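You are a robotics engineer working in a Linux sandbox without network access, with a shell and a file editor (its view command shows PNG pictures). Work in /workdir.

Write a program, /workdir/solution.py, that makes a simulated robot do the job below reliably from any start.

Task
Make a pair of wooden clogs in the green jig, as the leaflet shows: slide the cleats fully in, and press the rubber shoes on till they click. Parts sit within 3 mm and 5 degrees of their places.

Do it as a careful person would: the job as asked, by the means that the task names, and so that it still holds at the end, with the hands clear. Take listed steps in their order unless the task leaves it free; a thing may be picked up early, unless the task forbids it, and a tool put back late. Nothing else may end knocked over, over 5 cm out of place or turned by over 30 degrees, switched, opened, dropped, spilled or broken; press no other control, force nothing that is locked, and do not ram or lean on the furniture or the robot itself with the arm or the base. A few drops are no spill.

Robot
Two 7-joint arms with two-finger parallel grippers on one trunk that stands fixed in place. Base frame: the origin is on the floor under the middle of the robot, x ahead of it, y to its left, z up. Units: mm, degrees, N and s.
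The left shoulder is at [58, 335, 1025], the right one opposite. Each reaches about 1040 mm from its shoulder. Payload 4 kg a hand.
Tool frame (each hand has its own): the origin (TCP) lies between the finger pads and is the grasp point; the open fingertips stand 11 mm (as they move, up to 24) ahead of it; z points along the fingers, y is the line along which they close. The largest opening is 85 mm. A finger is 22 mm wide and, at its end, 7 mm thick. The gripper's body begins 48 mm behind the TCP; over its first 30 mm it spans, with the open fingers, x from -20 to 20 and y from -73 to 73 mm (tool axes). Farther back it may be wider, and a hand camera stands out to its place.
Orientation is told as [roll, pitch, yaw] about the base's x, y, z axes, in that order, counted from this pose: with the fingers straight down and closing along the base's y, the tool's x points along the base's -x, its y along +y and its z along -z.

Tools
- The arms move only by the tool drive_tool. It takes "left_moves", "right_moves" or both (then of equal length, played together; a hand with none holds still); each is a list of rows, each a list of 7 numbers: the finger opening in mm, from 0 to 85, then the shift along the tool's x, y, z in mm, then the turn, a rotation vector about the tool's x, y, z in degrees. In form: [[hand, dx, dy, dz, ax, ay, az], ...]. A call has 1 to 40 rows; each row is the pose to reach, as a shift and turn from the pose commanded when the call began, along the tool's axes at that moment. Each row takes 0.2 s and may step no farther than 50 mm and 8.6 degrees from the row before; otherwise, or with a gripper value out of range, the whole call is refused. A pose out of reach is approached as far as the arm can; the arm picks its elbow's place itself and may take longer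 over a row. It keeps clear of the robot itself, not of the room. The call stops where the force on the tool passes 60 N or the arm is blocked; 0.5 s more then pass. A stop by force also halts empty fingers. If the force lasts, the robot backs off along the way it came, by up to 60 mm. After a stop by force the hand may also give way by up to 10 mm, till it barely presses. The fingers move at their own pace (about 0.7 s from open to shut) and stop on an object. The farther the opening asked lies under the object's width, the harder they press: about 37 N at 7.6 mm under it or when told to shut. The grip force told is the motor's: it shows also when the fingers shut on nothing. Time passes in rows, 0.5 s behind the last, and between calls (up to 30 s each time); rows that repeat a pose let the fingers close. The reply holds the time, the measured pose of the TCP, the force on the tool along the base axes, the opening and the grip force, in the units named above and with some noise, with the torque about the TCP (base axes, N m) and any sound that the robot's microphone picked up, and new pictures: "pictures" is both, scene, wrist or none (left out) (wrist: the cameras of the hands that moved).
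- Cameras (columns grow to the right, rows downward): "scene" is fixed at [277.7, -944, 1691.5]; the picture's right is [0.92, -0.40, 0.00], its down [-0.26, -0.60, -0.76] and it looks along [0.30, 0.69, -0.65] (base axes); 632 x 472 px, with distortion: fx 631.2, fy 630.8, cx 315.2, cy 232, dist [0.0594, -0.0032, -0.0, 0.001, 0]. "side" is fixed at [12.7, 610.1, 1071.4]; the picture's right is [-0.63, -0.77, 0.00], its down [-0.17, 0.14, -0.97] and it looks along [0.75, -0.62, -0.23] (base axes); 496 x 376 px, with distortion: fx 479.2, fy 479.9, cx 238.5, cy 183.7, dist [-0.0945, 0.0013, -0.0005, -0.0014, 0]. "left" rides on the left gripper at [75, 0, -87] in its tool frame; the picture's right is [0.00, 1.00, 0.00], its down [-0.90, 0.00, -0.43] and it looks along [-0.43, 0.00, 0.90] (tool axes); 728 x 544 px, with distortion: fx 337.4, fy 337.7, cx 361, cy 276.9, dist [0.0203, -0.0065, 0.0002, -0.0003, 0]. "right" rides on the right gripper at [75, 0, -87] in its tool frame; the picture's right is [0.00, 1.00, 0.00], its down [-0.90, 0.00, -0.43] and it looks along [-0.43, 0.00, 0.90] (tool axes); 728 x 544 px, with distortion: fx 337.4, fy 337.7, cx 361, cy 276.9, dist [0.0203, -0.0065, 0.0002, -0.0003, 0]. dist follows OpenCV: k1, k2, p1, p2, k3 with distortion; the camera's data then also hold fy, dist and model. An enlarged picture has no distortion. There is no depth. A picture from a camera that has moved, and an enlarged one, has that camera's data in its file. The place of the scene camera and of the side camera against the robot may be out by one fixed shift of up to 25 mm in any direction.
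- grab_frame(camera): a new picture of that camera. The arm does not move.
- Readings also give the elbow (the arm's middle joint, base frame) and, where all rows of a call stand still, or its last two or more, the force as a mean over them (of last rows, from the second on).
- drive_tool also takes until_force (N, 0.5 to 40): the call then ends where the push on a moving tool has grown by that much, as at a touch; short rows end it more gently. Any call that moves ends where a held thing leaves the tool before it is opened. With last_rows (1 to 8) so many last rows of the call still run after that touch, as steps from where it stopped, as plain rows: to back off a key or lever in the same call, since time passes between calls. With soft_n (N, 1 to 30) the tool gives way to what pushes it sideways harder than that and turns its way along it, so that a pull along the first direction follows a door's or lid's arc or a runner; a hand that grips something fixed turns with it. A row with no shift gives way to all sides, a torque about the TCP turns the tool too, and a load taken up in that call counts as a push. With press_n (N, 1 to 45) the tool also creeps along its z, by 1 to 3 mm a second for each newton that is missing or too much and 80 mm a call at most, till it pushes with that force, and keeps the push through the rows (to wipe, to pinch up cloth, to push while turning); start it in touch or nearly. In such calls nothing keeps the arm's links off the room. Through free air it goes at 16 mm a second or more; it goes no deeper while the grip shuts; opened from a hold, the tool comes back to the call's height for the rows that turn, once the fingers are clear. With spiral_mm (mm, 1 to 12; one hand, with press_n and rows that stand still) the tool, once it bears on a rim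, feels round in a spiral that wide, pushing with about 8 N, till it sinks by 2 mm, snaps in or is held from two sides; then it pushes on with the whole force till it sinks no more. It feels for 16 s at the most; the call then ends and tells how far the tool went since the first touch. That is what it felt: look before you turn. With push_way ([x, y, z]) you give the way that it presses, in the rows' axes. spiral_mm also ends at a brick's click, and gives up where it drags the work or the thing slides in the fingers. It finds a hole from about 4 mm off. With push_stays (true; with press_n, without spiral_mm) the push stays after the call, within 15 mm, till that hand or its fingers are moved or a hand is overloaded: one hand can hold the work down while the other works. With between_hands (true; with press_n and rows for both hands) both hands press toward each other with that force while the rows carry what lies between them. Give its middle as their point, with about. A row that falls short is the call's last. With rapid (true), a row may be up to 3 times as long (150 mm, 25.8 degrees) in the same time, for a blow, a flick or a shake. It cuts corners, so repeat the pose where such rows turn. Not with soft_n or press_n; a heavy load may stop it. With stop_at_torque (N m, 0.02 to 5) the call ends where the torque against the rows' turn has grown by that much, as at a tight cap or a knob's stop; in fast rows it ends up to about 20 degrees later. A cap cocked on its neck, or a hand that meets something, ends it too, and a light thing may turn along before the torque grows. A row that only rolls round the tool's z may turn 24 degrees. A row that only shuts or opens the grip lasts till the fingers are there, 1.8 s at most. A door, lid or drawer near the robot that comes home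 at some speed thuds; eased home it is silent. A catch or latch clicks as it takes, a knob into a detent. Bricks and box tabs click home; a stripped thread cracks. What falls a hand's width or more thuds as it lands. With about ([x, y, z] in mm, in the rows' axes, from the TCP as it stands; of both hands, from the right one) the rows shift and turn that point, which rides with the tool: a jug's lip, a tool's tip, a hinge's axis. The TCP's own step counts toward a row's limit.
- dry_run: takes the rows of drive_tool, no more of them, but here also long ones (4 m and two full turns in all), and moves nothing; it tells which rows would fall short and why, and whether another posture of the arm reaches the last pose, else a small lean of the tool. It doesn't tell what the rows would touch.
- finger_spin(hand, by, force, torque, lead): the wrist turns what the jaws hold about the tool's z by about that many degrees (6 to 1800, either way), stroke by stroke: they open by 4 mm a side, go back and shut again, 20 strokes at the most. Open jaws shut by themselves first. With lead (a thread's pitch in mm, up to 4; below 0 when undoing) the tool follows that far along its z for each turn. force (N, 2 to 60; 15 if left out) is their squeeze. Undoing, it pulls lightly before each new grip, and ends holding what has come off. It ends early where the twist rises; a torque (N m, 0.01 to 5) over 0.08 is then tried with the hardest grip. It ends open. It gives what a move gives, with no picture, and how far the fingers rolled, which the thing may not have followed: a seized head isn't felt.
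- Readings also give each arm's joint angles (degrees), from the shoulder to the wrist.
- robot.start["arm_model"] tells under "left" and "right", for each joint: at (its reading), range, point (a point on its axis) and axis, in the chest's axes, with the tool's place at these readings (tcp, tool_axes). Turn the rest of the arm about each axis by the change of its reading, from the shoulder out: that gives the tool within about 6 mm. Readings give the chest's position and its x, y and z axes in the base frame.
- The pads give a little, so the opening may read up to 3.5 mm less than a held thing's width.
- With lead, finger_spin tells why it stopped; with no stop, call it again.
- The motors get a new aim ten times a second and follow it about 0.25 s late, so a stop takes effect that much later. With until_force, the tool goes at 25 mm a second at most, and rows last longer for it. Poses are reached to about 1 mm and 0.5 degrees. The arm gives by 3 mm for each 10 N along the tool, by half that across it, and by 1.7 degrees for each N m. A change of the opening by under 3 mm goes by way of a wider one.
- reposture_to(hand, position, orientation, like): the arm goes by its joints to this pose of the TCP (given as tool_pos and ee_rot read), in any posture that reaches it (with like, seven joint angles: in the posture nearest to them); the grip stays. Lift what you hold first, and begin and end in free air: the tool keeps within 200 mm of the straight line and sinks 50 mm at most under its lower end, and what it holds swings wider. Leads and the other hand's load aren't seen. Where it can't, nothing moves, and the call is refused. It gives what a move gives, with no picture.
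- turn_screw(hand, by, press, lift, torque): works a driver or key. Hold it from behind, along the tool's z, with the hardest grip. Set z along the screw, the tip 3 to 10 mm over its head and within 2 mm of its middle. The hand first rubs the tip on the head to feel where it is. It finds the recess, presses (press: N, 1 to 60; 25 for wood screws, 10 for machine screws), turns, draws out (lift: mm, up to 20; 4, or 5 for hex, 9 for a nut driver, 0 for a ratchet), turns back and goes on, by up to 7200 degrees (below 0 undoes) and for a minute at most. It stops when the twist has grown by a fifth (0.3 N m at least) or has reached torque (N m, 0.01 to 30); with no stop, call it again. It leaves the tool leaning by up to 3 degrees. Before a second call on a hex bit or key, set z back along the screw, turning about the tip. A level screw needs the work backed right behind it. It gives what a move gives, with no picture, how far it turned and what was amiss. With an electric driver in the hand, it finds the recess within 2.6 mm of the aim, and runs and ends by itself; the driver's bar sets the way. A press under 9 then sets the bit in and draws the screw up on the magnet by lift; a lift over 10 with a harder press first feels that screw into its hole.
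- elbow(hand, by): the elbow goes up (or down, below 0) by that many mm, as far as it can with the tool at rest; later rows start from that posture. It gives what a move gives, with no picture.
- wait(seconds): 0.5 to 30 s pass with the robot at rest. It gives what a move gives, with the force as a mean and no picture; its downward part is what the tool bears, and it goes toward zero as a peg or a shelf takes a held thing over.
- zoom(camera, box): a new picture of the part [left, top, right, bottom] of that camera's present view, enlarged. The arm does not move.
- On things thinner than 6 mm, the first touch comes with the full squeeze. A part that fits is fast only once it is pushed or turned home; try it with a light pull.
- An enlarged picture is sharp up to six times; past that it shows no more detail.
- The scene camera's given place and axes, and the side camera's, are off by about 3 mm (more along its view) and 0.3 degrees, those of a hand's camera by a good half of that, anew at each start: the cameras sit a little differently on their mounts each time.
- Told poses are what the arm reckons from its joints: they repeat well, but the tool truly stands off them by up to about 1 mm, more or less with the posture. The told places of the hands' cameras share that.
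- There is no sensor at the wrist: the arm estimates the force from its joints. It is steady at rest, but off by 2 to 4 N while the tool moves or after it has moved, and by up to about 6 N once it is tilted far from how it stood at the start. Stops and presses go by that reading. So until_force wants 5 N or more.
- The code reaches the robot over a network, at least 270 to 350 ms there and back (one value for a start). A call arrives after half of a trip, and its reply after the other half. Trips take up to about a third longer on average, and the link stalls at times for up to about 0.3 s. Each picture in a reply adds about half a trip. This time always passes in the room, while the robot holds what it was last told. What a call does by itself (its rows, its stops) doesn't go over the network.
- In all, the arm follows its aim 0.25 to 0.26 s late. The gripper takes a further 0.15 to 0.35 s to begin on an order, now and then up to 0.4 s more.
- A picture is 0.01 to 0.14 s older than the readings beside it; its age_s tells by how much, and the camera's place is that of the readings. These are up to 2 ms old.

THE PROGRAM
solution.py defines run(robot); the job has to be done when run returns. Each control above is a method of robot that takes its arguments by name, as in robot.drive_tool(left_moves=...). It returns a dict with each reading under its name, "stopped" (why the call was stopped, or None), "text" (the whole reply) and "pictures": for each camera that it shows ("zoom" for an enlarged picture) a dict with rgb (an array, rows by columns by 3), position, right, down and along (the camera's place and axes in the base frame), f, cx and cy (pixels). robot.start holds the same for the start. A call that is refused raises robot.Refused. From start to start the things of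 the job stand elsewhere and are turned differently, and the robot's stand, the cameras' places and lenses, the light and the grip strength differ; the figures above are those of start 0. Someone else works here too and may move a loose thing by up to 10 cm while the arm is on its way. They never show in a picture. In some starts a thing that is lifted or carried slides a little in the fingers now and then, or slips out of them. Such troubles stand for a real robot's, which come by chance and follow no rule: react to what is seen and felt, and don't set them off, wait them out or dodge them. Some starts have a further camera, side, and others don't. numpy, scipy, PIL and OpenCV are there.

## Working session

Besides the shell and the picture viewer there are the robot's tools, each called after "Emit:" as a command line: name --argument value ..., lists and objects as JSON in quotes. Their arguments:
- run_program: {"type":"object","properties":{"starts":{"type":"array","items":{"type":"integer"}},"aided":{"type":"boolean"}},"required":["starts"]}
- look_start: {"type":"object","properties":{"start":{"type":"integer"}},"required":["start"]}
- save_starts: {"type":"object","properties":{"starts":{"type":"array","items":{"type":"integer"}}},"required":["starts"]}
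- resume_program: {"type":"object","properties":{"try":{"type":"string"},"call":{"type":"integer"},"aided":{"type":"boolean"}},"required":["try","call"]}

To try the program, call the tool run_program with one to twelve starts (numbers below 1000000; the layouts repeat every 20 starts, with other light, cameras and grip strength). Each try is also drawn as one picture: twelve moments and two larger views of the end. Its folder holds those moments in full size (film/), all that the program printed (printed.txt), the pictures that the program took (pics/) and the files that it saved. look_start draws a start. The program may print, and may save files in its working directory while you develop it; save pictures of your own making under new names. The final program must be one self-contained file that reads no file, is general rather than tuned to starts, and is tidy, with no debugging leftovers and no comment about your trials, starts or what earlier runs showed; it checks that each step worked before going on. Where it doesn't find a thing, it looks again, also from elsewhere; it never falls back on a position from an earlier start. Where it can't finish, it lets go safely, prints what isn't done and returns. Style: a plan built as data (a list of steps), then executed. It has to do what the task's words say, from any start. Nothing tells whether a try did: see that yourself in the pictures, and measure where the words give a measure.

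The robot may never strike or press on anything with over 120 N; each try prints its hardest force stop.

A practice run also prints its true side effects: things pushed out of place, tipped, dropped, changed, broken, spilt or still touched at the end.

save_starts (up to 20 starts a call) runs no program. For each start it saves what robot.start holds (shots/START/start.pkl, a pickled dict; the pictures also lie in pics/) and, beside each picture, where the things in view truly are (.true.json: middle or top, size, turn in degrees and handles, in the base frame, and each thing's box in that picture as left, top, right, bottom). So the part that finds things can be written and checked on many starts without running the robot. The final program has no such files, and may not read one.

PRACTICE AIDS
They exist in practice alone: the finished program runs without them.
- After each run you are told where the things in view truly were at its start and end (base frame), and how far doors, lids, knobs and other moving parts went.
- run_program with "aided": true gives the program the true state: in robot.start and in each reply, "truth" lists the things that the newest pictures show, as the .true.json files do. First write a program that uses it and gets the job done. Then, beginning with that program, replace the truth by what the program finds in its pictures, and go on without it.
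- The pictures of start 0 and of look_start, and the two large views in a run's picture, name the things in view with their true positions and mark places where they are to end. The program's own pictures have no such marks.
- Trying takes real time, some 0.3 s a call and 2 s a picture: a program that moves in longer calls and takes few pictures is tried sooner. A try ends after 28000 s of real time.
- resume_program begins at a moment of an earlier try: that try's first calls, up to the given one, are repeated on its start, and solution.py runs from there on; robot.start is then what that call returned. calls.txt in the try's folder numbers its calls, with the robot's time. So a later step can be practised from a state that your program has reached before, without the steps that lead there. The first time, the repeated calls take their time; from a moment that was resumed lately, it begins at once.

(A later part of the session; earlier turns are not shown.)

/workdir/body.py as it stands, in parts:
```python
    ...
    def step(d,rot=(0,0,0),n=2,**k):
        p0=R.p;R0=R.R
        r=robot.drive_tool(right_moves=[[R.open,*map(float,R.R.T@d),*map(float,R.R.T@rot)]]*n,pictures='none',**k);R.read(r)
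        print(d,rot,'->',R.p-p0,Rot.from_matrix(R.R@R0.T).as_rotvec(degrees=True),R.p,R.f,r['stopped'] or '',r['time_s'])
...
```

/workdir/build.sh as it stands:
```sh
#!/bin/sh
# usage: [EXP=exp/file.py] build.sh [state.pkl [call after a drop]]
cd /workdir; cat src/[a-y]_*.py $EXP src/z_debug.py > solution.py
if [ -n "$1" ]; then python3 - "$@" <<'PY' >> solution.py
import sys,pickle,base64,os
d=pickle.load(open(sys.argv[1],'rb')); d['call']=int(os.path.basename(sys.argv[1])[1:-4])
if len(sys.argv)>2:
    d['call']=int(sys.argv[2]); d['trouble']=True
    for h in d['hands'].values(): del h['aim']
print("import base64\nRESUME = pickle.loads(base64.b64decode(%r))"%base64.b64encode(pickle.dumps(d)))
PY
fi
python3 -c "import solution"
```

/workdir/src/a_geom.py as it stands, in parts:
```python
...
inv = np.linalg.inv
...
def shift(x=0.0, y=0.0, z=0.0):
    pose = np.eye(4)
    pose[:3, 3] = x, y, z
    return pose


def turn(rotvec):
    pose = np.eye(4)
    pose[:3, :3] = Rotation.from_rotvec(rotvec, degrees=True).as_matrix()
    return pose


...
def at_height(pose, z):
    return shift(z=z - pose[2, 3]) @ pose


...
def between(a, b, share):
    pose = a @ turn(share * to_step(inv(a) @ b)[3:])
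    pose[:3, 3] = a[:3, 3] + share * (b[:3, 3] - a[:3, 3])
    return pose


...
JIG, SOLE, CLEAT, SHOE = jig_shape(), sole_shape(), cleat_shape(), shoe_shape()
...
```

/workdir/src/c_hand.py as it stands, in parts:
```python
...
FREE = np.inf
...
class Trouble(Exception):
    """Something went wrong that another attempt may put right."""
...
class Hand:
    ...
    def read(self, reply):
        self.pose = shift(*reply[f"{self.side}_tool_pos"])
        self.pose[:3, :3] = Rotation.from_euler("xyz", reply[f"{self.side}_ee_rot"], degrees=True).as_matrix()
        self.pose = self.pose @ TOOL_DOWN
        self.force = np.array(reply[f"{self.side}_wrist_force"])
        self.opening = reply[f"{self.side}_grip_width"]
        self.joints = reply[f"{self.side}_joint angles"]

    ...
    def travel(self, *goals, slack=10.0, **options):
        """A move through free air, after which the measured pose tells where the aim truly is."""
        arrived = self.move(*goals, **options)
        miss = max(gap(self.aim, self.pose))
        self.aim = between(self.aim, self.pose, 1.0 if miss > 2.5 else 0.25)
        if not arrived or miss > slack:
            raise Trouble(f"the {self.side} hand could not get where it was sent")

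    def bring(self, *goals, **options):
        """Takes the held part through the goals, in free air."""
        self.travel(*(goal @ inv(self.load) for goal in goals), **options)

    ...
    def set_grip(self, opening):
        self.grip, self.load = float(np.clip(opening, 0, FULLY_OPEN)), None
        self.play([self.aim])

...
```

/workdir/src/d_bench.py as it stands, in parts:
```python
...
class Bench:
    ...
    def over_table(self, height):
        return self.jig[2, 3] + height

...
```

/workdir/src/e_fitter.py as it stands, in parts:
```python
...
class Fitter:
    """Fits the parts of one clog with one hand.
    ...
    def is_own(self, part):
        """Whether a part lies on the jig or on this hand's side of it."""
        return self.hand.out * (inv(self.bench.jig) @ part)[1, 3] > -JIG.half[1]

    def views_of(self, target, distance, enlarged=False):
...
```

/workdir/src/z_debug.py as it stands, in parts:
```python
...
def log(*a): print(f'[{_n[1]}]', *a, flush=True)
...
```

```bash
cd /workdir && cut -c1-330 runs/017_start104/printed.txt | grep -v 'True True' | head -50
```

```text
[192] ===== right far shoe
right far shoe: resumed
[192] TROUBLE resumed
[198]   jig [707.52 -20.51 738.65  -0.11  -0.16  -0.04] 0.97 390
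[198]   lying [858.14 -72.54 790.18] top [0.88 0.06 0.47] 0.62 151 43 False True
[198]   lying [865.47 -23.79 765.6 ] top [0.9  0.01 0.43] 0.88 264 194 False True
[198]   lying [ 870.72 -199.08  782.84] top [ 0.9  -0.    0.43] 0.39 89 -23 False True
[198]   lying [741.97 -67.73 814.94] top [-0.74 -0.08  0.67] 0.55 368 64 False True
[198]   lying [731.18 -68.44 788.76] top [ 0.05  0.08 -1.  ] 0.94 425 379 False True
[200] TRUTH [('sole', [708.0, 27.0, 772.0], -90.0, 0), ('cleat', [754.0, 27.0, 790.0], -90.0, 0), ('cleat', [662.0, 27.0, 790.0], -90.0, 0), ('sole', [707.0, -67.0, 772.0], -90.0, 0), ('cleat', [662.0, -67.0, 790.0], -90.0, 0), ('cleat', [753.0, -67.0, 790.0], -90.0, 0), ('shoe', [724.0, 216.0, 755.0], -96.0, 0), ('shoe', [787.0
[204]   lying [730.98 -67.98 789.02] top [-0.05 -0.09  0.99] 0.78 394 188 False True
[204] retrieve [ 731.28  -67.38  782.55    4.18    8.3  -178.81] 6 11 floor 747.7
[207] take 75.6 76.0 [-0.14  0.03 -0.18  0.02 -0.04  0.09] lean 18
[210]   in hand [-0.91 -0.27 -4.   -0.07 -0.   -0.21] 0.84 141
[210]   jig [706.52 -20.32 738.05  -0.05   0.08  -0.08] 0.81 216
[210]   measure cleat [ 46.52 -46.97  34.58   0.    -0.01   0.02] 0.88 180
[211] ready [-0.12  0.06 10.82] [ 1.1  1.9 -1. ]
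[212] NOTE ['heard: snap']
[212] press [ 0.06  0.13 -1.39] [ 0.1  0.2 -0.1] True
[213] press [ 0.06  0.09 -1.77] [ 0.1 -0.5  6.9] True
[217]   jig [706.92 -20.3  738.62  -0.09   0.01  -0.04] 0.95 209
[217]   measure shoe [ 45.96 -47.07  57.35   0.04  -1.45   0.05] 0.97 141
[217] ACCEPT? [-0.56  0.1  -1.43  1.45] 1.4
[218] ===== left near shoe
[219] detect shoe [(724.8, 216.1, 748.9, -5.5, 0.9, 146, True), (787.6, 210.0, 748.7, -5.5, 0.97, 146, True), (786.8, 195.5, 747.5, -5.6, 0.74, 146, False), (723.6, 203.7, 748.9, -5.4, 0.75, 146, False), (789.5, 221.6, 747.2, -5.6, 0.75, 141, False), (725.9, 226.1, 748.5, -5.6, 0.77, 141, False), (727.6, 239.8, 747.8, -5.9, 0.63
[221] detect shoe [(786.8, 209.5, 748.5, -5.6, 1.0, 104, True), (724.2, 215.5, 748.2, -5.6, 1.0, 141, True), (787.5, 218.8, 747.6, -5.5, 0.66, 104, False), (785.3, 195.0, 748.0, -5.4, 0.73, 104, False), (725.3, 226.8, 748.4, -5.7, 0.61, 141, False), (722.5, 201.8, 747.5, -5.5, 0.76, 141, False), (789.3, 235.0, 748.8, -5.3, 0.61,
[223] detect shoe [(756.2, 251.1, 747.3, -2.6, 0.95, 107, True), (755.8, 232.7, 748.2, -2.9, 0.59, 129, False), (732.9, 214.8, 748.2, -5.2, 0.63, 141, False), (756.7, 261.3, 747.4, -2.6, 0.69, 90, False), (757.3, 273.7, 747.6, -2.5, 0.82, 71, False)]
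[225] detect shoe [(756.5, 251.0, 747.9, -2.6, 0.98, 141, True), (755.6, 239.2, 746.9, -2.7, 0.68, 141, False), (723.3, 215.5, 747.6, -5.6, 0.9, 106, True), (756.6, 263.4, 746.4, -2.6, 0.65, 141, False), (724.4, 227.5, 747.5, -5.7, 0.63, 121, False), (757.1, 276.0, 746.6, -2.3, 0.59, 133, False), (722.4, 206.1, 747.6, -5.6, 0.69
[227] take 75.6 76.0 [ 0.75 -0.57 -0.72  0.08  0.2   0.06] lean 15
[229]   in hand [ 0.01 -0.    0.17  0.02  0.   -0.04] 0.8 141
[229]   jig [706.9  -20.54 738.94   0.07  -0.12  -0.11] 0.95 163
[229]   measure cleat [-45.11  47.18  34.94  -0.     0.01   0.1 ] 0.95 180
[232] ready [-0.13 -0.32 11.01] [-2.9 -0.1  0.9]
[233] NOTE ['heard: snap']
[233] press [-0.79 -0.34 -0.99] [-3.2  1.   2.4] True
[234] press [-1.02 -0.27 -1.17] [-1.7  0.6 10.7] True
[238]   jig [707.09 -20.48 738.96   0.01  -0.1   -0.06] 0.93 313
[238]   measure shoe [-45.49  47.06  58.18   0.01  -1.64   0.52] 1.0 141
[238] ACCEPT? [-0.38 -0.12 -0.95  1.69] 1.4
[239] ===== left far shoe
[240] detect shoe [(724.3, 215.8, 749.4, -5.6, 0.97, 146, True), (723.3, 201.3, 748.3, -5.4, 0.77, 146, False), (725.6, 225.8, 748.2, -5.6, 0.7, 141, False), (476.9, 190.5, 749.4, 0.1, 0.73, 146, True), (476.6, 175.6, 748.7, -0.4, 0.73, 129, False), (727.3, 240.9, 748.1, -6.0, 0.68, 141, False), (476.6, 199.4, 748.4, 0.1, 0.59, 
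[242] detect shoe [(724.0, 215.6, 748.8, -5.6, 1.0, 104, True), (722.9, 202.4, 749.6, -5.8, 0.8, 104, False), (726.2, 238.1, 749.1, -5.3, 0.65, 104, False), (722.1, 192.6, 750.3, -5.5, 0.74, 104, False), (727.5, 251.6, 747.4, -5.8, 0.65, 104, False)]
[244] detect shoe [(723.7, 215.3, 747.9, -5.6, 1.0, 141, True), (722.2, 202.7, 747.1, -5.5, 0.65, 141, False), (724.9, 226.7, 748.2, -5.5, 0.62, 141, False), (725.9, 238.0, 748.0, -5.5, 0.65, 131, False)]
[246] take 75.6 76.0 [ 0.28 -0.03  0.03 -0.05  0.   -0.16] lean 18
[247] NOTE ['stopped in row 9 (left hand): the held thing left the tool; the commanded pose is now the measured one']
left far shoe: the part slipped out of the fingers
[247] TROUBLE the part slipped out of the fingers
[255]   jig [707.95 -20.61 739.68   0.04  -0.15  -0.12] 0.99 360
[255]   lying [874.69  28.01 786.07] top [0.97 0.22 0.07] 0.37 92 -20 False True
[255]   lying [776.73  26.42 792.52] top [ 0.01 -0.44 -0.9 ] 0.39 91 -19 False True
```

```bash
cd /workdir && python3 - <<'E'
p='src/e_fitter.py'; s=open(p).read()
s=s.replace('''        """Whether a part lies on the jig or on this hand's side of it."""
        return self.hand.out * (inv(self.bench.jig) @ part)[1, 3] > -JIG.half[1]
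''','''        """Whether a part lies on the jig or on this hand's side of it, and not behind it, where the leaflet is."""
        ahead, outward = (inv(self.bench.jig) @ part)[:2, 3] * (1, self.hand.out) - JIG.half[:2]
        return outward > -2 * JIG.half[1] and (ahead < 25 or outward > 60)
''')
open(p,'w').write(s)
E
cat > exp/e2.py <<'E'


# practice only: let parts fall on purpose, to exercise the recovery
import random
_carry, _do0, _armed = Fitter.carry, Fitter.do, {}
MODES = dict(sole=['carry'], cleat=['carry', 'carry', 'side', 'toss'], shoe=['carry', 'carry', 'side', 'toss'])
def _do_drop(self, step):
    rnd = _armed.setdefault('rnd', random.Random(int(abs(self.hand.mount[:3, 3].sum()) * 1e6)))
    _armed['mode'] = rnd.choice(MODES[step.kind.name])
    _do0(self, step)
def _carry_drop(self, kind, goal):
    mode, rnd, hand = _armed.pop('mode', None), _armed['rnd'], self.hand
    if not mode: return _carry(self, kind, goal)
    now, low = hand.aim @ hand.load, self.bench.over_table(kind.carry_height)
    high = at_height(now, max(now[2, 3], low))
    if mode == 'carry':
        f = rnd.uniform(0.15, 0.95)
        log('INJECT', mode, round(f, 2))
        hand.bring(high, between(high, at_height(goal, high[2, 3]), f), pace=25, rest=0)
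        hand.set_grip(hand.opening + 5)
    else:
        spot = at_height(shift(*self.spare[:3, 3]), self.bench.over_table(9 + (16 if mode == 'side' else rnd.uniform(35, 60))))
        roll = rnd.choice([-1, 1]) * rnd.uniform(40, 48)
        log('INJECT', mode, round(roll), spot[2, 3])
        hand.bring(high, at_height(spot, high[2, 3]) @ turn(Y * roll), spot @ turn(Y * roll), pace=25, slack=FREE)
        hand.set_grip(hand.opening + 6)
    hand.grip = 0
    hand.travel(shift(z=30) @ hand.aim)
    raise Trouble('dropped on purpose')
Fitter.do, Fitter.carry = _do_drop, _carry_drop
E
python3 - <<'E'
p='/workdir/exp/e2.py'; s=open(p).read()
s=s.replace("""    hand.grip = 0
    hand.travel(shift(z=30) @ hand.aim)
""","""    hand.travel(shift(z=45) @ hand.aim)
""")
open(p,'w').write(s)
E
EXP=exp/e2.py ./build.sh
```

```text
(no output)
```

Emit:
run_program --starts '[110,111]' --aided true

```text
start 110: the program ran to its end; ended at 1042 s after 428 calls; force stops 0; side effects: none; picture: runs/018_start110/film.png
truly, at the start (base frame, mm): clog sole middle [724.0, 337.0, 757.0], turned -85.0 degrees; dovetailed cleat middle [638.0, 222.0, 765.0], turned -85.0 degrees; dovetailed cleat middle [700.0, 227.0, 765.0], turned -85.0 degrees; clog sole middle [702.0, -398.0, 757.0], turned -86.0 degrees; dovetailed cleat middle [599.0, -297.0, 765.0], turned -86.0 degrees; dovetailed cleat middle [662.0, -292.0, 765.0], turned -86.0 degrees; rubber shoe middle [763.0, 232.0, 755.0], turned -85.0 degrees; rubber shoe middle [826.0, 237.0, 755.0], turned -85.0 degrees; rubber shoe middle [725.0, -288.0, 755.0], turned -86.0 degrees; rubber shoe middle [787.0, -283.0, 755.0], turned -86.0 degrees; parts board middle [728.0, 279.0, 744.0], turned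 -85.0 degrees
truly, at the end (base frame, mm): clog sole middle [706.0, 27.0, 772.0], turned -90.0 degrees; dovetailed cleat middle [660.0, 27.0, 790.0], turned -90.0 degrees; dovetailed cleat middle [721.0, 334.0, 765.0], turned 5.0 degrees; clog sole middle [707.0, -67.0, 772.0], turned -90.0 degrees; dovetailed cleat middle [599.0, -297.0, 765.0], turned -86.0 degrees; dovetailed cleat middle [662.0, -293.0, 765.0], turned -86.0 degrees; rubber shoe middle [763.0, 232.0, 755.0], turned -85.0 degrees; rubber shoe middle [826.0, 237.0, 755.0], turned -85.0 degrees; rubber shoe middle [725.0, -288.0, 755.0], turned -86.0 degrees; rubber shoe middle [787.0, -283.0, 755.0], turned -86.0 degrees; parts board middle [697.0, -340.0, 744.0], turned -86.0 degrees; parts board middle [728.0, 279.0, 744.0], turned -85.0 degrees; clog jig middle [707.0, -20.0, 763.0], turned -90.0 degrees
400]   lying [716.38  -4.39 802.38] top [ 0.1   0.02 -1.  ] 0.2 110 -64 False True
[400]   lying [797.08 -29.32 812.48] top [ 0.18 -0.6  -0.78] 0.16 83 -45 False True
[400]   lying [762.48 232.25 756.54] top [ 0.04  0.01 -1.  ] 0.98 463 443 False True
[400]   lying [825.38 237.39 756.07] top [ 0.04  0.01 -1.  ] 0.96 468 440 False True
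[400]   lying [825.38 237.39 756.07] top [ 0.04  0.01 -1.  ] 0.96 468 436 True True
[400]   lying [720.83 334.18 764.43] top [-0.    0.02 -1.  ] 0.79 340 292 False True
[400]   lying [722.41 327.43 789.73] top [-0.03  0.51 -0.86] 0.62 396 64 False True
[400]   lying [660.39  27.25 789.39] top [ 0.03 -0.01 -1.  ] 0.72 201 137 True True
[400]   lying [720.84 334.19 764.42] top [-0.    0.02 -1.  ] 0.8 340 296 True True
[402] TRUTH [('sole', [706.0, 27.0, 772.0], -90.0, 0), ('cleat', [660.0, 27.0, 790.0], -90.0, 0), ('cleat', [721.0, 334.0, 765.0], 5.0, 0), ('sole', [707.0, -67.0, 772.0], -90.0, 0), ('cleat', [599.0, -297.0, 765.0], -86.0, 0), ('cleat', [662.0, -293.0, 765.0], -86.0, 0), ('shoe', [763.0, 232.0, 755.0], -85.0, 0), ('shoe', [826.0, 237.0, 755.0], -85.0, 0), ('shoe', [725.0, -288.0, 755.0], -86.0, 0), ('shoe', [787.0, -283.0, 755.0], -86.0, 0)]
[406]   lying [720.45 334.12 765.19] top [0. 0. 1.] 0.89 698 498 False True
[406]   lying [720.05 331.82 780.08] top [-0.09  0.99  0.05] 0.4 637 -107 True True
[406] retrieve [720.45 334.12 749.19   0.     0.    95.21] 0 10 floor 747.8
[409] take 70.0 70.0 [ 0.17 -0.1   0.16  0.03  0.1   0.2 ] lean 18
[412]   in hand [-0.25  0.03 -0.86 -0.01 -0.02  0.08] 0.91 246
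[412]   jig [706.65 -20.   739.16   0.05   0.02  -0.  ] 0.95 126
[412]   measure sole [-0.29 47.06 24.65  0.   -0.01  0.17] 0.96 103
[414] down [-0.59 73.43 -0.66] [-0.3  0.2  3.4]
[416]   in hand [ 0.03  0.    0.07 -0.01 -0.01 -0.02] 0.88 246
[416]   jig [706.39 -19.93 738.64   0.04   0.02  -0.14] 0.93 120
[416]   measure sole [-0.33 46.86 24.61  0.    0.01  0.32] 0.96 92
[416]   resting [ 0.22  0.01  0.03 -0.   -0.42 -0.04] 0.89 246
[420] ready [-1.41 73.95  0.14] [-0.3  0.2  3.5]
[421] push 65 [-1.52 69.64  0.14] [-2.2  4.8  4.2]
[422] push 76 [-1.65 74.09 -0.06] [-0.1 -1.   3.2]
left far cleat: the cleat does not enter its groove
[422] TROUBLE the cleat does not enter its groove
Giving up: the cleat does not enter its groove
[424] set down [-0.15  0.48 -1.05  0.08 -0.03 -0.04] [0.4 0.3 0.6]
Not done: left far cleat, right near cleat, right far cleat, right near shoe, right far shoe, left near shoe, left far shoe

start 111: the program ran to its end; ended at 938 s after 381 calls; force stops 0; side effects: none; picture: runs/018_start111/film.png
truly, at the start (base frame, mm): clog sole middle [687.0, 300.0, 757.0], turned -93.0 degrees; dovetailed cleat middle [586.0, 198.0, 765.0], turned -93.0 degrees; dovetailed cleat middle [649.0, 194.0, 765.0], turned -93.0 degrees; clog sole middle [736.0, -356.0, 757.0], turned -89.0 degrees; dovetailed cleat middle [639.0, -249.0, 765.0], turned -89.0 degrees; dovetailed cleat middle [702.0, -248.0, 765.0], turned -89.0 degrees; rubber shoe middle [712.0, 191.0, 755.0], turned -93.0 degrees; rubber shoe middle [774.0, 187.0, 755.0], turned -93.0 degrees; rubber shoe middle [765.0, -247.0, 755.0], turned -89.0 degrees; rubber shoe middle [828.0, -246.0, 755.0], turned -89.0 degrees; parts board middle [684.0, 242.0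, 744.0], turned -93.0 degrees
truly, at the end (base frame, mm): clog sole middle [707.0, 27.0, 772.0], turned -90.0 degrees; dovetailed cleat middle [637.0, 303.0, 765.0], turned -34.0 degrees; dovetailed cleat middle [661.0, 27.0, 790.0], turned -90.0 degrees; clog sole middle [707.0, -68.0, 772.0], turned -90.0 degrees; dovetailed cleat middle [638.0, -254.0, 765.0], turned -89.0 degrees; dovetailed cleat middle [704.0, -252.0, 765.0], turned -90.0 degrees; rubber shoe middle [712.0, 191.0, 755.0], turned -93.0 degrees; rubber shoe middle [775.0, 187.0, 755.0], turned -93.0 degrees; rubber shoe middle [765.0, -249.0, 755.0], turned -89.0 degrees; rubber shoe middle [828.0, -246.0, 755.0], turned -89.0 degrees; parts board middle [684.0, 242.0, 744.0], turned -93.0 degrees; parts board middle [735.0, -298.0, 744.0], turned -89.0 degrees; clog jig middle [707.0, -20.0, 763.0], turned -90.0 degrees
 top [ 0.  0. -1.] 0.96 414 396 False True
[354]   lying [632.75 298.1  773.75] top [-0.45 -0.73  0.52] 0.7 401 183 True True
[354]   lying [661.22  39.51 796.65] top [0.12 0.41 0.9 ] 0.6 295 75 True True
[354]   lying [636.11 303.1  745.3 ] top [-0.19 -0.31  0.93] 0.73 375 171 False True
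[360]   lying [635.95 302.69 765.01] top [-0.  0.  1.] 0.92 753 619 False True
[360]   lying [639.35 306.22 784.2 ] top [-0.12 -0.18 -0.98] 0.42 498 -22 False True
[366]   lying [636.37 298.37 779.75] top [ 0.06  0.05 -1.  ] 0.46 442 36 True True
[366] retrieve [635.96 302.68 749.01   0.     0.    56.47] 0 10 floor 748.3
[367] NOTE ['left hand out of reach, approached as far as the arm can: row 9 (row 9: joint 7 at its end (1 is at the shoulder); short by 3.0 mm and 3.0 degrees)']
left far cleat: the left hand could not get where it was sent
[367] TROUBLE the left hand could not get where it was sent
[373]   jig [707.1  -20.45 739.45  -0.04  -0.08   0.06] 0.99 410
[373]   lying [730.89   0.3  797.51] top [ 0.17 -0.02 -0.98] 0.34 76 -22 False True
[373]   lying [873.13  -1.81 786.13] top [0.88 0.05 0.47] 0.52 270 28 False True
[373]   lying [788.64 -40.67 815.  ] top [ 0.3  -0.19 -0.94] 0.26 102 -42 False True
[373]   lying [711.32 190.91 755.34] top [-0.05  0.01  1.  ] 0.94 379 323 False True
[373]   lying [774.4  187.36 755.25] top [ 0.02  0.   -1.  ] 0.96 453 429 False True
[373]   lying [774.4  187.36 755.25] top [ 0.02  0.   -1.  ] 0.96 453 429 True True
[373]   lying [636.48 302.71 762.96] top [ 0.  0. -1.] 0.96 414 396 False True
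[373]   lying [637.54 304.12 747.86] top [ 0.29  0.43 -0.85] 0.74 414 214 True True
[373]   lying [661.6   25.26 787.14] top [ 0.02 -0.77 -0.64] 0.67 198 66 True True
[373]   lying [634.47 300.23 766.66] top [0.53 0.79 0.32] 0.68 389 115 True True
[379]   lying [635.91 302.54 765.66] top [-0. -0.  1.] 0.92 753 611 False True
[379]   lying [621.59 312.42 762.4 ] top [ 0.91 -0.4   0.07] 0.33 581 -169 True True
[379] retrieve [635.92 302.56 749.66   0.     0.    56.45] 0 10 floor 748.5
[380] NOTE ['left hand out of reach, approached as far as the arm can: row 9 (row 9: joint 7 at its end (1 is at the shoulder); short by 3.0 mm and 3.0 degrees)']
left far cleat: the left hand could not get where it was sent
[380] TROUBLE the left hand could not get where it was sent
Giving up: the left hand could not get where it was sent
Not done: left far cleat, right near cleat, right far cleat, right near shoe, right far shoe, left near shoe, left far shoe
```

```bash
cd /workdir && cat > brief.sh <<'E'
#!/bin/sh
grep -v -E 'lying|detect|^\[[0-9]+\]   (jig|measure)|^(left|right) |TRUTH|calibrate|find jig' runs/$1/printed.txt | cut -c1-${2:-200}
E
chmod +x brief.sh; ./brief.sh 018_start110 | head -150
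```

```text
[14] ===== right sole
[21] take 56.0 55.6 [ 0.44 -0.28  0.19  0.12 -0.   -0.08] lean 15
[21] INJECT carry 0.43
[24] TROUBLE dropped on purpose
[36] retrieve [ 700.02 -233.43  760.29    2.17   53.27  166.94] 35 0 floor 739.9
[36] set right 3 holds
[37] dry every row is in reach
[37] plan pick z [ 0.21 -0.58 -0.79] y [-0.07 -0.81  0.58] width 55.6 put z [ 0.26  0.02 -0.97] top [0. 0. 1.] [ 700.41 -398.14  746.91]
[40] take 56.0 55.6 [ 0.68 -0.2  -0.14 -0.07 -0.14 -0.11] lean 38
[43] set down [-1.13  0.35  1.87  0.1   0.06  0.15] [-0.8  0.8 -0.3]
[58] retrieve [ 703.45 -398.35  749.03   -0.     -0.   -175.58] 0 11 floor 747.4
[61] take 56.0 55.6 [ 0.55  0.02  0.28 -0.08  0.   -0.07] lean 15
[64]   in hand [ 0.21  0.   -1.02  0.13 -0.03 -0.04] 0.93 191
[66] push -0.5 [ 0.1  -0.71 13.9 ] [-0.9 -1.2 -0.5]
[67] down [ 0.38 -0.66  0.6 ] [-2.5 -1.4  5.5]
[71] ACCEPT? [ 0.35 -0.59  0.62  0.08] 1.4
[72] ===== left sole
[79] take 56.0 55.6 [-0.24 -0.13 -0.28 -0.05  0.   -0.2 ] lean 15
[79] INJECT carry 0.63
[82] TROUBLE dropped on purpose
[94] retrieve [ 711.49  141.02  758.29   -4.54  -29.21 -177.26] 19 0 floor 743.6
[94] set right 21 holds
[95] dry every row is in reach
[95] plan pick z [ 0.   -0.32 -0.95] y [ 0.01 -0.95  0.32] width 70.0 put z [ 0.05  0.   -1.  ] top [0. 0. 1.] [723.17 336.58 747.4 ]
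[98] take 70.0 70.0 [-0.19  0.16 -0.18 -0.1   0.03  0.22] lean 19
[101] set down [ 0.17 -0.33  1.57 -0.1   0.11  0.02] [0.5 0.3 1.4]
[116] retrieve [ 722.96  337.15  748.87   -0.     -0.   -175.14] 0 11 floor 747.2
[119] take 56.0 55.6 [-0.   -0.17 -0.34 -0.02 -0.    0.06] lean 15
[122]   in hand [-0.09  0.05 -0.73  0.01 -0.01  0.02] 0.91 195
[124] push -0.5 [ 0.08 -0.44 14.46] [ 0.9  0.5 -1.2]
[125] down [ 0.73 -0.17  0.85] [-1.1  0.2  4. ]
[129] ACCEPT? [ 1.07 -0.12  1.76  0.22] 1.4
[130] ===== left near cleat
[137] take 70.0 70.0 [-0.05 -0.16 -0.23  0.15 -0.   -0.18] lean 15
[137] INJECT toss 47 796.256963731352
[138] NOTE ['left hand out of reach, approached as far as the arm can: row 7 (row 7: joint 7 at its end (1 is at the shoulder); short by 13.0 mm and 5.0 degrees)']
[140] NOTE ['left hand out of reach, approached as far as the arm can: row 2 (row 2: joint 7 at its end (1 is at the shoulder); short by 23.0 mm and 0.0 degrees)']
[140] TROUBLE the left hand could not get where it was sent
[158] retrieve [636.91 221.91 748.96   0.     0.     4.63] 0 11 floor 747.5
[158] retrieve [714.07 298.24 749.37   0.     0.     6.01] 0 11 floor 747.5
[161] take 70.0 70.0 [ 0.05  0.21 -0.35 -0.11  0.1   0.03] lean 15
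[164]   in hand [ 0.43  0.03 -0.64  0.03 -0.01  0.16] 0.82 246
[166] down [ 0.19 73.95 -0.18] [-0.8  0.8  5.4]
[168]   in hand [-0.03 -0.04 -0.07 -0.03 -0.02  0.01] 0.85 246
[168]   resting [ 0.09 -0.06 -0.14 -0.07 -0.36 -0.03] 0.87 246
[168] ready [ 0.15 73.87 -0.  ] [0.4 0.5 3.1]
[169] push 65 [ 0.04 64.72  0.3 ] [-0.3  1.5  3.3]
[170] push 57 [ 0.04 57.83  0.1 ] [-0.5  1.9  4. ]
[171] push 4 [-0.21  4.23 -0.1 ] [0.9 2.5 2.9]
[172] push -4 [-0.17 -0.25 -0.01] [-0.7  6.8  3.4]
[176] ACCEPT? [-0.66  0.1   0.29  0.8 ] 1.4
[177] ===== left far cleat
[184] take 70.0 70.0 [ 0.39 -0.68 -0.2   0.23  0.2   0.23] lean 18
[184] INJECT side -41 763.2399078154308
[187] TROUBLE dropped on purpose
[199] retrieve [ 726.18  338.1   757.17  125.25    3.88 -125.68] 90 0 floor 747.0
[199] set right 283 holds
[200] dry every row is in reach
[200] plan pick z [ 0.86  0.05 -0.5 ] y [ 0.06 -1.    0.  ] width 70.0 put z [ 0.04 -0.5  -0.87] top [0. 0. 1.] [723.17 336.58 747.4 ]
[203] take 70.0 70.0 [ 1.66 -0.6  -0.82 -0.13  0.1   0.09] lean 60
[206] set down [ 0.01  0.32  2.51  0.17 -0.2  -0.19] [-0.2  1.1  0.7]
[221] retrieve [722.98 336.62 748.36   0.     0.    94.41] 0 10 floor 746.9
[224] take 70.0 70.0 [-0.14 -0.46 -0.4   0.17 -0.1   0.1 ] lean 18
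[227]   in hand [-0.04  0.08 -0.16  0.01 -0.01  0.01] 0.83 246
[229] down [ 0.26 74.04 -0.34] [-0.6  0.8  2.9]
[231]   in hand [ 0.02 -0.05  0.13  0.   -0.01  0.01] 0.82 246
[231]   resting [ 0.05 -0.06  0.19  0.   -0.05  0.01] 0.81 246
[236] ready [-0.28 74.02 -0.23] [0.  0.5 3.3]
[237] push 65 [ 0.54 65.52 -0.12] [0.7 1.1 2.4]
[238] push 57 [ 0.55 56.2   0.08] [0.2 1.1 2.6]
[239] NOTE ['left hand out of reach, approached as far as the arm can: row 13 (row 13: joint 7 at its end (1 is at the shoulder); short by 4.0 mm and 0.0 degrees)']
[239] push 4 [-0.7  15.57  0.09] [0.8 2.1 2.5]
[240] push 4 [-0.7  15.47  0.09] [0.9 2.  2.4]
[241] push 4 [-0.7  15.47  0.09] [0.8 1.9 2.4]
[242] push 76 [-0.14 86.29  0.06] [ 0.7 -1.5  3.4]
[242] TROUBLE the cleat jams in its groove
[243] TROUBLE the left hand could not get where it was sent
[245] set down [ 0.18 -0.18  0.33  0.2  -0.26  0.38] [1.1 1.  1. ]
[260] retrieve [721.31 336.36 748.64   0.     0.    94.59] 0 10 floor 747.2
[263] take 70.0 70.0 [ 0.46  0.21 -0.01 -0.1  -0.2  -0.01] lean 18
[266]   in hand [-0.28  0.04 -0.4  -0.   -0.01 -0.01] 0.94 246
[268] down [ 1.01 73.29 -0.26] [-2.5  0.2  5.5]
[270]   in hand [ 0.06  0.02  0.19  0.02 -0.01  0.  ] 0.88 246
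[270]   resting [ 0.16  0.01  0.45  0.03 -0.04  0.01] 0.88 246
[273] ready [ 0.89 74.04 -0.14] [-1.   0.5  3.6]
[274] push 65 [ 0.39 65.1   0.17] [-0.2  2.   3.3]
[275] push 57 [ 0.3  57.46 -0.03] [-0.9  2.7  3.3]
[276] NOTE ['left hand out of reach, approached as far as the arm can: row 14 (row 14: joint 7 at its end (1 is at the shoulder); short by 5.0 mm and 0.0 degrees)']
[276] push 4 [-0.1  14.18  0.08] [0.1 2.3 3.2]
[277] push 4 [-0.1  13.92 -0.02] [0.3 2.1 3.2]
[278] push 4 [-0.04 13.82 -0.01] [0.3 1.9 3.1]
[279] push 76 [-0.28 83.8   0.06] [ 0.  -0.4  3.4]
[279] TROUBLE the cleat jams in its groove
[280] TROUBLE the left hand could not get where it was sent
[282] set down [-0.01  0.38 -0.15 -0.07 -0.15 -0.01] [0.7 0.7 0. ]
[297] retrieve [721.   336.57 748.43   0.     0.    94.56] 0 10 floor 747.5
[300] take 70.0 70.0 [ 0.24 -0.12 -0.2   0.08  0.    0.06] lean 18
[303]   in hand [ 0.25  0.01 -0.14 -0.03 -0.01 -0.25] 0.89 246
[305] down [ 0.21 73.79 -0.43] [-0.7  0.   4.9]
[307]   in hand [-0.05 -0.02 -0.09 -0.02 -0.01 -0.08] 0.98 246
[307]   resting [ 0.03 -0.03 -0.01 -0.03 -0.13 -0.08] 0.93 246
[308] ready [-0.9  73.33 -0.03] [ 1.  -0.3  4.5]
[309] push 65 [-0.9  67.7  -0.33] [1.3 2.9 3.8]
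[310] push 57 [-0.62 58.71 -0.13] [3.4 3.2 4.2]
[311] NOTE ['left hand out of reach, approached as far as the arm can: row 12 (row 12: joint 7 at its end (1 is at the shoulder); short by 3.0 mm and 0.0 degrees)']
[311] push 4 [-0.26 19.9  -0.11] [4.3 2.6 2.7]
[312] push 4 [-0.36 19.8  -0.11] [4.4 2.4 2.6]
[313] push 4 [-0.36 19.7  -0.11] [4.4 2.4 2.6]
[314] push 76 [-2.54 88.2  -0.26] [-1.  -0.7  4.8]
[314] TROUBLE the cleat jams in its groove
[315] TROUBLE the left hand could not get where it was sent
[317] set down [ 0.18 -0.28 -0.05 -0.07 -0.04  0.  ] [ 0.8 -0.4  1.9]
[332] retrieve [720.48 336.31 749.44   0.     0.    94.46] 0 10 floor 747.3
[335] take 70.0 70.0 [-0.15 -0.26 -0.11 -0.05 -0.    0.15] lean 18
[338]   in hand [-0.94  0.06 -1.57  0.02 -0.    0.03] 0.91 246
[340] down [ 0.09 73.32 -0.12] [-0.6  0.5  4.1]
[342]   in hand [-0.01 -0.02  0.03 -0.   -0.   -0.  ] 0.94 246
[342]   resting [ 0.08 -0.01  0.34  0.    0.04 -0.  ] 0.83 246
[347] ready [-0.26 74.5  -0.03] [0.8 0.3 2.7]
[348] push 65 [ 0.54 65.09  0.08] [0.6 1.  2.3]
[349] push 57 [ 0.09 57.29 -0.02] [0.5 1.2 2.2]
[350] NOTE ['left hand out of reach, approached as far as the arm can: row 13 (row 13: joint 7 at its end (1 is at the shoulder); short by 3.0 mm and 0.0 degrees)']
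[350] push 4 [-0.27 16.36 -0.01] [0.6 2.  3.1]
[351] push 4 [-0.27 16.06 -0.01] [0.7 1.7 3.2]
[352] push 4 [-0.27 15.89 -0.01] [0.6 1.7 3. ]
[353] push 76 [-1.03 85.31 -0.02] [ 0.  -1.1  4. ]
[353] TROUBLE the cleat jams in its groove
[354] TROUBLE the left hand could not get where it was sent
[356] set down [ 0.7  -0.66 -0.83 -0.07 -0.17  0.34] [-0.7  0.3  0.6]
[371] retrieve [719.33 334.55 748.56   0.     0.    95.27] 0 10 floor 747.7
[374] take 70.0 70.0 [ 0.81 -0.07 -0.09 -0.12 -0.1   0.06] lean 18
[377]   in hand [ 0.37  0.07 -0.25  0.02 -0.03 -0.  ] 0.85 246
[379] down [ 1.86 73.84  0.3 ] [-1.3  0.5  4.5]
[381]   in hand [-0.01 -0.03 -0.02  0.01 -0.02  0.01] 0.83 246
[381]   resting [ 0.13 -0.04  0.03  0.   -0.29  0.03] 0.81 246
[382] ready [ 1.38 73.83 -0.11] [0.9 0.1 2.7]
[383] push 65 [ 0.78 65.19 -0.01] [0.9 0.7 0.4]
[384] push 57 [ 1.14 55.82 -0.21] [ 0.8 -0.8  0.7]
[385] NOTE ['left hand out of reach, approached as far as the arm can: row 12 (row 12: joint 7 at its end (1 is at the shoulder); short by 3.0 mm and 0.0 degrees)']
[385] push 4 [ 0.48 18.88 -0.11] [0.8 1.4 3.2]
[386] push 4 [ 0.48 18.88 -0.11] [0.9 1.  3.4]
[387] push 4 [ 0.48 18.88 -0.11] [0.8 0.9 3.4]
[388] push 76 [ 0.1  90.57 -0.22] [ 0.7 -1.9  3.8]
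[388] TROUBLE the cleat jams in its groove
[389] TROUBLE the left hand could not get where it was sent
[391] set down [ 0.23  0.52 -0.12  0.02 -0.32 -0.04] [0.4 0.1 1.3]
[406] retrieve [720.45 334.12 749.19   0.     0.    95.21] 0 10 floor 747.8
[409] take 70.0 70.0 [ 0.17 -0.1   0.16  0.03  0.1   0.2 ] lean 18
[412]   in hand [-0.25  0.03 -0.86 -0.01 -0.02  0.08] 0.91 246
[414] down [-0.59 73.43 -0.66] [-0.3  0.2  3.4]
```

```bash
cd /workdir && python3 - <<'E'
import re
for run,rng in (('018_start110',[(1,14),(72,82),(83,104),(130,145),(176,245)]),):
    for l in open(f'runs/{run}/trace.txt'):
        k=int(l.split()[0])
        if any(a<=k<=b for a,b in rng) and ' left ' in l[:30]:
            g=re.findall(r'\[[^\]]*\]',l)
            print(k,g[0],g[1],g[4])
E
```

```text
1 [467.1, 277.0, 1024.5] [0.1, 0.2, 100.3] [15.0, 15.2, 10.4, 92.8, -3.1, 72.2, 75.6]
2 [467.0, 277.2, 1023.9] [0.1, 0.3, -179.5] [55.3, 25.5, 70.9, 94.4, -24.7, 77.7, 18.8]
3 [549.6, 300.3, 1000.4] [0.3, 24.9, -180.0] [56.7, 20.5, 69.3, 109.3, -34.4, 42.1, 28.7]
7 [580.0, 30.2, 999.9] [0.1, 24.9, -179.9] [75.0, 41.1, 68.7, 84.9, -36.1, 55.4, -5.7]
10 [581.9, 270.1, 992.8] [0.1, 24.9, -179.9] [54.5, 26.2, 65.7, 104.1, -37.9, 43.8, 26.4]
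74 [718.8, 336.5, 902.5] [0.1, 15.0, -175.2] [24.5, 51.4, 52.7, 71.3, -46.3, 61.8, 24.1]
76 [719.4, 336.4, 817.0] [0.1, 15.0, -175.2] [23.9, 57.4, 49.4, 76.4, -52.4, 52.7, 29.3]
78 [719.2, 336.3, 772.2] [0.1, 15.0, -175.2] [22.8, 60.6, 46.1, 77.7, -54.8, 47.9, 31.3]
79 [719.2, 336.4, 772.4] [0.1, 15.0, -175.2] [22.8, 60.5, 46.1, 77.7, -54.8, 47.8, 31.4]
80 [708.3, 141.8, 819.9] [0.0, 15.1, -178.2] [42.1, 60.2, 52.4, 71.1, -49.8, 55.3, 10.2]
81 [708.4, 141.8, 820.4] [0.1, 15.1, -178.2] [42.1, 60.1, 52.3, 71.1, -49.8, 55.3, 10.3]
82 [708.9, 142.3, 865.3] [0.1, 15.1, -178.2] [42.1, 56.8, 53.7, 68.6, -46.7, 59.9, 8.1]
83 [610.1, 59.0, 997.3] [-26.4, 17.9, 171.3] [68.4, 56.0, 71.2, 61.3, -23.6, 77.4, -10.4]
85 [508.5, 170.0, 956.6] [0.1, 44.9, -179.9] [82.2, 20.3, 60.5, 132.8, -38.9, -4.7, 10.0]
87 [682.4, 287.7, 1011.6] [24.9, 4.6, -178.2] [-1.8, 43.7, 15.9, 54.0, -36.3, 85.4, 16.3]
89 [673.1, 82.1, 897.9] [-25.6, 13.4, 173.6] [47.9, 58.8, 36.2, 51.0, -1.9, 73.4, -24.0]
91 [605.5, 144.5, 872.8] [-0.1, 44.8, 180.0] [55.3, 38.0, 36.7, 120.3, -4.0, -12.1, -28.6]
93 [698.9, 207.1, 901.4] [25.0, 4.7, -177.8] [-11.8, 52.0, -25.1, 61.9, -5.6, 61.9, -1.9]
96 [673.2, 162.1, 822.9] [18.8, 0.1, -179.4] [-3.0, 56.3, -20.5, 64.5, -1.9, 57.9, -7.9]
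97 [673.0, 147.7, 779.6] [18.8, 0.1, -179.5] [-1.5, 59.9, -20.0, 65.5, -1.7, 53.2, -7.9]
98 [673.2, 147.7, 780.1] [18.8, 0.1, -179.4] [-1.4, 59.8, -19.9, 65.4, -1.7, 53.2, -8.0]
99 [672.9, 162.3, 863.7] [18.8, 0.1, -179.4] [-2.7, 53.4, -20.3, 62.4, -2.6, 62.7, -8.7]
100 [684.1, 333.3, 812.8] [-0.2, 3.2, -175.4] [-4.9, 53.3, -9.9, 67.1, 10.0, 57.2, -10.7]
101 [683.7, 333.7, 769.8] [-0.1, 3.2, -175.4] [-4.7, 56.7, -9.2, 68.7, 10.3, 52.2, -10.9]
102 [683.7, 333.6, 769.8] [-0.1, 3.2, -175.3] [-4.7, 56.7, -9.3, 68.7, 10.3, 52.3, -10.9]
103 [683.7, 333.6, 769.8] [-0.1, 3.2, -175.4] [-4.7, 56.7, -9.3, 68.7, 10.3, 52.3, -10.9]
104 [683.6, 333.4, 814.6] [-0.1, 3.2, -175.4] [-4.8, 53.1, -9.6, 67.1, 9.6, 57.3, -10.4]
130 [580.9, 269.9, 992.1] [0.3, 24.9, 180.0] [58.3, 61.0, 110.3, 104.2, 103.3, -85.5, -126.6]
132 [698.7, 226.8, 908.5] [-0.1, 15.0, -175.1] [44.5, 71.5, 96.7, 73.5, 99.5, -87.9, -153.7]
134 [697.7, 226.7, 824.5] [-0.1, 15.0, -175.1] [45.5, 78.6, 93.1, 79.1, 93.4, -82.0, -150.3]
136 [697.9, 227.0, 782.5] [-0.1, 15.0, -175.1] [45.6, 81.6, 90.0, 80.4, 90.8, -78.4, -149.3]
137 [697.9, 226.9, 782.7] [-0.1, 15.0, -175.1] [45.6, 81.6, 90.0, 80.4, 90.8, -78.4, -149.3]
138 [723.4, 285.5, 818.3] [-0.2, -10.2, -178.0] [13.1, 81.0, 89.0, 20.1, 95.3, -108.3, -174.4]
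139 [723.5, 285.4, 818.7] [-0.2, -10.2, -178.0] [13.1, 80.9, 89.0, 20.1, 95.3, -108.3, -174.5]
140 [722.5, 286.5, 841.0] [-0.2, -10.2, -178.0] [12.0, 79.2, 88.8, 17.6, 95.4, -110.1, -175.9]
141 [609.2, 57.7, 994.4] [-26.3, 18.2, 171.5] [68.0, 77.9, 117.4, 61.7, 113.2, -98.6, -171.2]
143 [507.8, 168.8, 955.4] [-0.2, 45.3, 179.8] [84.9, 79.2, 122.2, 133.1, 84.1, -77.7, -125.3]
145 [681.4, 286.8, 1009.9] [24.9, 4.5, -177.9] [17.4, 56.6, 75.5, 55.7, 101.3, -107.6, -150.1]
177 [581.4, 269.7, 993.2] [0.3, 25.1, 179.9] [61.7, 46.5, 95.7, 104.4, 114.9, -66.6, -132.4]
179 [711.7, 298.2, 909.7] [0.2, 18.0, -173.9] [38.2, 61.9, 81.1, 76.8, 109.9, -73.1, -148.5]
181 [711.2, 298.0, 827.3] [0.2, 18.0, -173.9] [38.3, 68.1, 77.0, 82.0, 102.9, -66.4, -143.7]
183 [711.2, 298.7, 782.8] [-0.3, 18.1, -174.1] [38.0, 71.4, 74.0, 83.4, 99.7, -62.4, -141.7]
184 [711.4, 298.5, 783.2] [-0.3, 18.2, -174.1] [38.0, 71.4, 74.0, 83.4, 99.7, -62.3, -141.7]
185 [698.4, 336.9, 787.9] [0.1, 58.6, -179.7] [43.5, 84.6, 70.9, 121.0, 22.0, -69.6, -79.6]
186 [698.5, 337.0, 787.8] [0.1, 58.6, -179.7] [43.5, 84.6, 70.9, 121.0, 22.1, -69.6, -79.6]
187 [698.0, 337.2, 832.5] [0.1, 58.6, -179.7] [44.1, 78.6, 74.7, 122.2, 29.0, -68.7, -80.3]
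188 [610.7, 58.3, 996.4] [-26.6, 18.3, 171.3] [70.2, 70.8, 103.0, 61.6, 126.6, -89.9, -175.6]
190 [508.6, 170.0, 956.2] [0.1, 44.9, 179.8] [92.6, 57.4, 105.0, 133.0, 84.9, -48.4, -120.0]
192 [658.3, 286.6, 1008.2] [25.2, 9.0, -175.9] [22.8, 49.9, 72.0, 70.2, 107.9, -97.9, -143.1]
194 [698.7, 273.4, 892.6] [-25.2, 4.6, 177.7] [42.2, 73.8, 88.3, 56.0, 127.2, -85.9, -163.6]
196 [605.3, 336.8, 862.9] [-0.4, 45.0, 179.9] [47.4, 59.9, 78.6, 130.4, 56.4, -61.1, -79.0]
198 [698.0, 400.1, 891.5] [25.2, 4.3, -177.7] [2.9, 64.2, 62.3, 54.2, 105.1, -98.6, -138.8]
201 [705.0, 336.9, 809.5] [0.2, 60.0, -176.2] [42.5, 75.2, 63.8, 120.8, 19.8, -60.7, -70.6]
202 [705.2, 336.9, 765.1] [0.3, 60.0, -176.2] [42.2, 82.0, 61.2, 118.9, 13.7, -62.4, -70.9]
203 [705.1, 337.4, 766.7] [0.0, 60.1, -176.6] [42.1, 81.8, 61.3, 119.0, 13.8, -62.6, -70.7]
204 [704.6, 337.1, 862.6] [-0.1, 59.9, -176.7] [43.5, 67.2, 67.4, 121.8, 27.9, -57.5, -71.1]
205 [722.3, 346.2, 814.1] [-0.3, -29.8, -85.4] [-22.5, 67.4, -24.0, 46.3, -7.8, 72.7, -79.9]
206 [722.7, 346.1, 771.0] [0.2, -29.9, -85.7] [-22.6, 70.5, -23.4, 47.8, -8.1, 68.3, -77.6]
207 [722.7, 346.0, 771.0] [0.2, -29.9, -85.7] [-22.6, 70.5, -23.4, 47.8, -8.1, 68.3, -77.6]
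208 [722.8, 346.0, 771.0] [0.2, -29.9, -85.7] [-22.6, 70.5, -23.4, 47.8, -8.1, 68.3, -77.6]
209 [722.6, 346.4, 815.3] [0.3, -29.9, -85.7] [-22.4, 67.0, -23.2, 46.9, -8.7, 72.2, -79.2]
210 [611.1, 58.3, 996.3] [-26.5, 18.0, 171.4] [34.4, 44.6, -15.8, 59.0, 42.9, 83.7, -49.2]
212 [509.4, 169.6, 955.2] [-0.1, 45.1, 179.9] [25.0, 14.7, -11.6, 131.0, 100.1, 27.5, -126.6]
214 [657.9, 286.1, 1008.1] [25.4, 9.2, -175.7] [-35.3, 47.7, -58.8, 67.9, 17.6, 67.5, -14.3]
216 [697.8, 273.6, 898.8] [-25.4, 9.0, 175.7] [5.0, 53.4, -28.9, 61.7, 51.6, 76.7, -37.6]
218 [617.0, 336.1, 870.6] [-0.2, 44.9, 180.0] [-33.9, 42.4, -47.0, 125.2, 136.5, 35.4, -123.1]
220 [696.9, 398.9, 898.0] [25.3, 9.1, -175.8] [-10.4, 51.0, 18.6, 62.1, 136.8, -73.8, -145.1]
222 [722.9, 339.1, 827.2] [-0.1, 17.9, 94.3] [-6.0, 60.9, 8.6, 49.2, 153.6, -73.8, -75.7]
223 [723.1, 339.7, 782.7] [-0.1, 17.9, 94.3] [-5.8, 63.9, 9.0, 51.1, 152.2, -69.3, -73.5]
224 [723.2, 339.8, 783.0] [-0.2, 17.9, 94.3] [-5.8, 63.9, 9.0, 51.1, 152.2, -69.3, -73.5]
225 [722.7, 340.1, 862.5] [-0.2, 17.9, 94.3] [-6.0, 58.9, 9.1, 46.9, 153.8, -77.8, -77.1]
226 [750.2, 101.7, 825.2] [0.0, 18.0, 179.9] [42.5, 65.7, 57.2, 59.7, 126.2, -59.5, -173.5]
228 [749.6, 101.2, 811.8] [0.0, 18.0, -179.6] [42.7, 66.7, 57.0, 60.3, 125.5, -58.3, -173.7]
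229 [749.8, 101.1, 807.9] [0.0, 18.0, -179.6] [42.7, 67.0, 56.9, 60.5, 125.2, -57.9, -173.5]
230 [749.8, 101.1, 808.0] [0.0, 18.0, -179.6] [42.7, 67.0, 56.9, 60.4, 125.3, -57.9, -173.5]
232 [749.8, 101.1, 807.9] [0.0, 18.0, -179.6] [42.7, 67.0, 56.9, 60.4, 125.3, -57.9, -173.5]
233 [748.9, 101.4, 807.8] [0.0, 18.1, 179.9] [42.8, 66.8, 56.7, 60.9, 125.2, -57.6, -172.7]
234 [748.7, 101.4, 807.8] [0.0, 18.1, 179.9] [42.8, 66.8, 56.7, 60.9, 125.2, -57.6, -172.7]
235 [749.0, 101.3, 807.8] [-0.1, 18.0, -179.6] [42.8, 67.0, 56.9, 60.5, 125.3, -57.9, -173.5]
236 [749.1, 101.2, 807.8] [-0.1, 18.0, -179.6] [42.8, 67.0, 56.9, 60.6, 125.3, -57.9, -173.5]
237 [749.9, 92.7, 807.9] [-0.1, 18.1, -179.6] [43.2, 67.5, 57.2, 59.5, 125.4, -58.3, -174.8]
238 [750.0, 83.4, 808.1] [-0.1, 18.0, -179.8] [43.6, 67.9, 57.5, 58.2, 125.5, -59.0, -176.0]
239 [748.9, 42.8, 808.1] [-0.1, 18.0, 179.5] [49.4, 83.8, 95.6, 53.1, 90.3, -80.3, -175.3]
240 [748.9, 42.7, 808.1] [-0.1, 18.0, 179.5] [49.4, 83.8, 95.6, 53.1, 90.3, -80.3, -175.3]
241 [748.9, 42.7, 808.1] [-0.1, 18.0, 179.5] [49.4, 83.8, 95.6, 53.1, 90.3, -80.3, -175.3]
242 [749.2, 113.7, 808.1] [0.2, 18.0, 179.5] [47.3, 83.2, 94.9, 62.6, 88.5, -80.2, -163.5]
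243 [748.8, 114.0, 825.4] [0.1, 17.9, 179.5] [47.1, 81.7, 95.3, 61.8, 89.9, -81.3, -164.1]
244 [721.6, 339.4, 828.2] [0.1, 18.0, 94.8] [13.2, 76.8, 82.3, 50.8, 89.6, -102.0, -59.7]
245 [722.4, 339.7, 783.3] [-0.2, 18.1, 94.7] [13.6, 80.0, 80.3, 52.8, 88.5, -98.3, -57.5]
```

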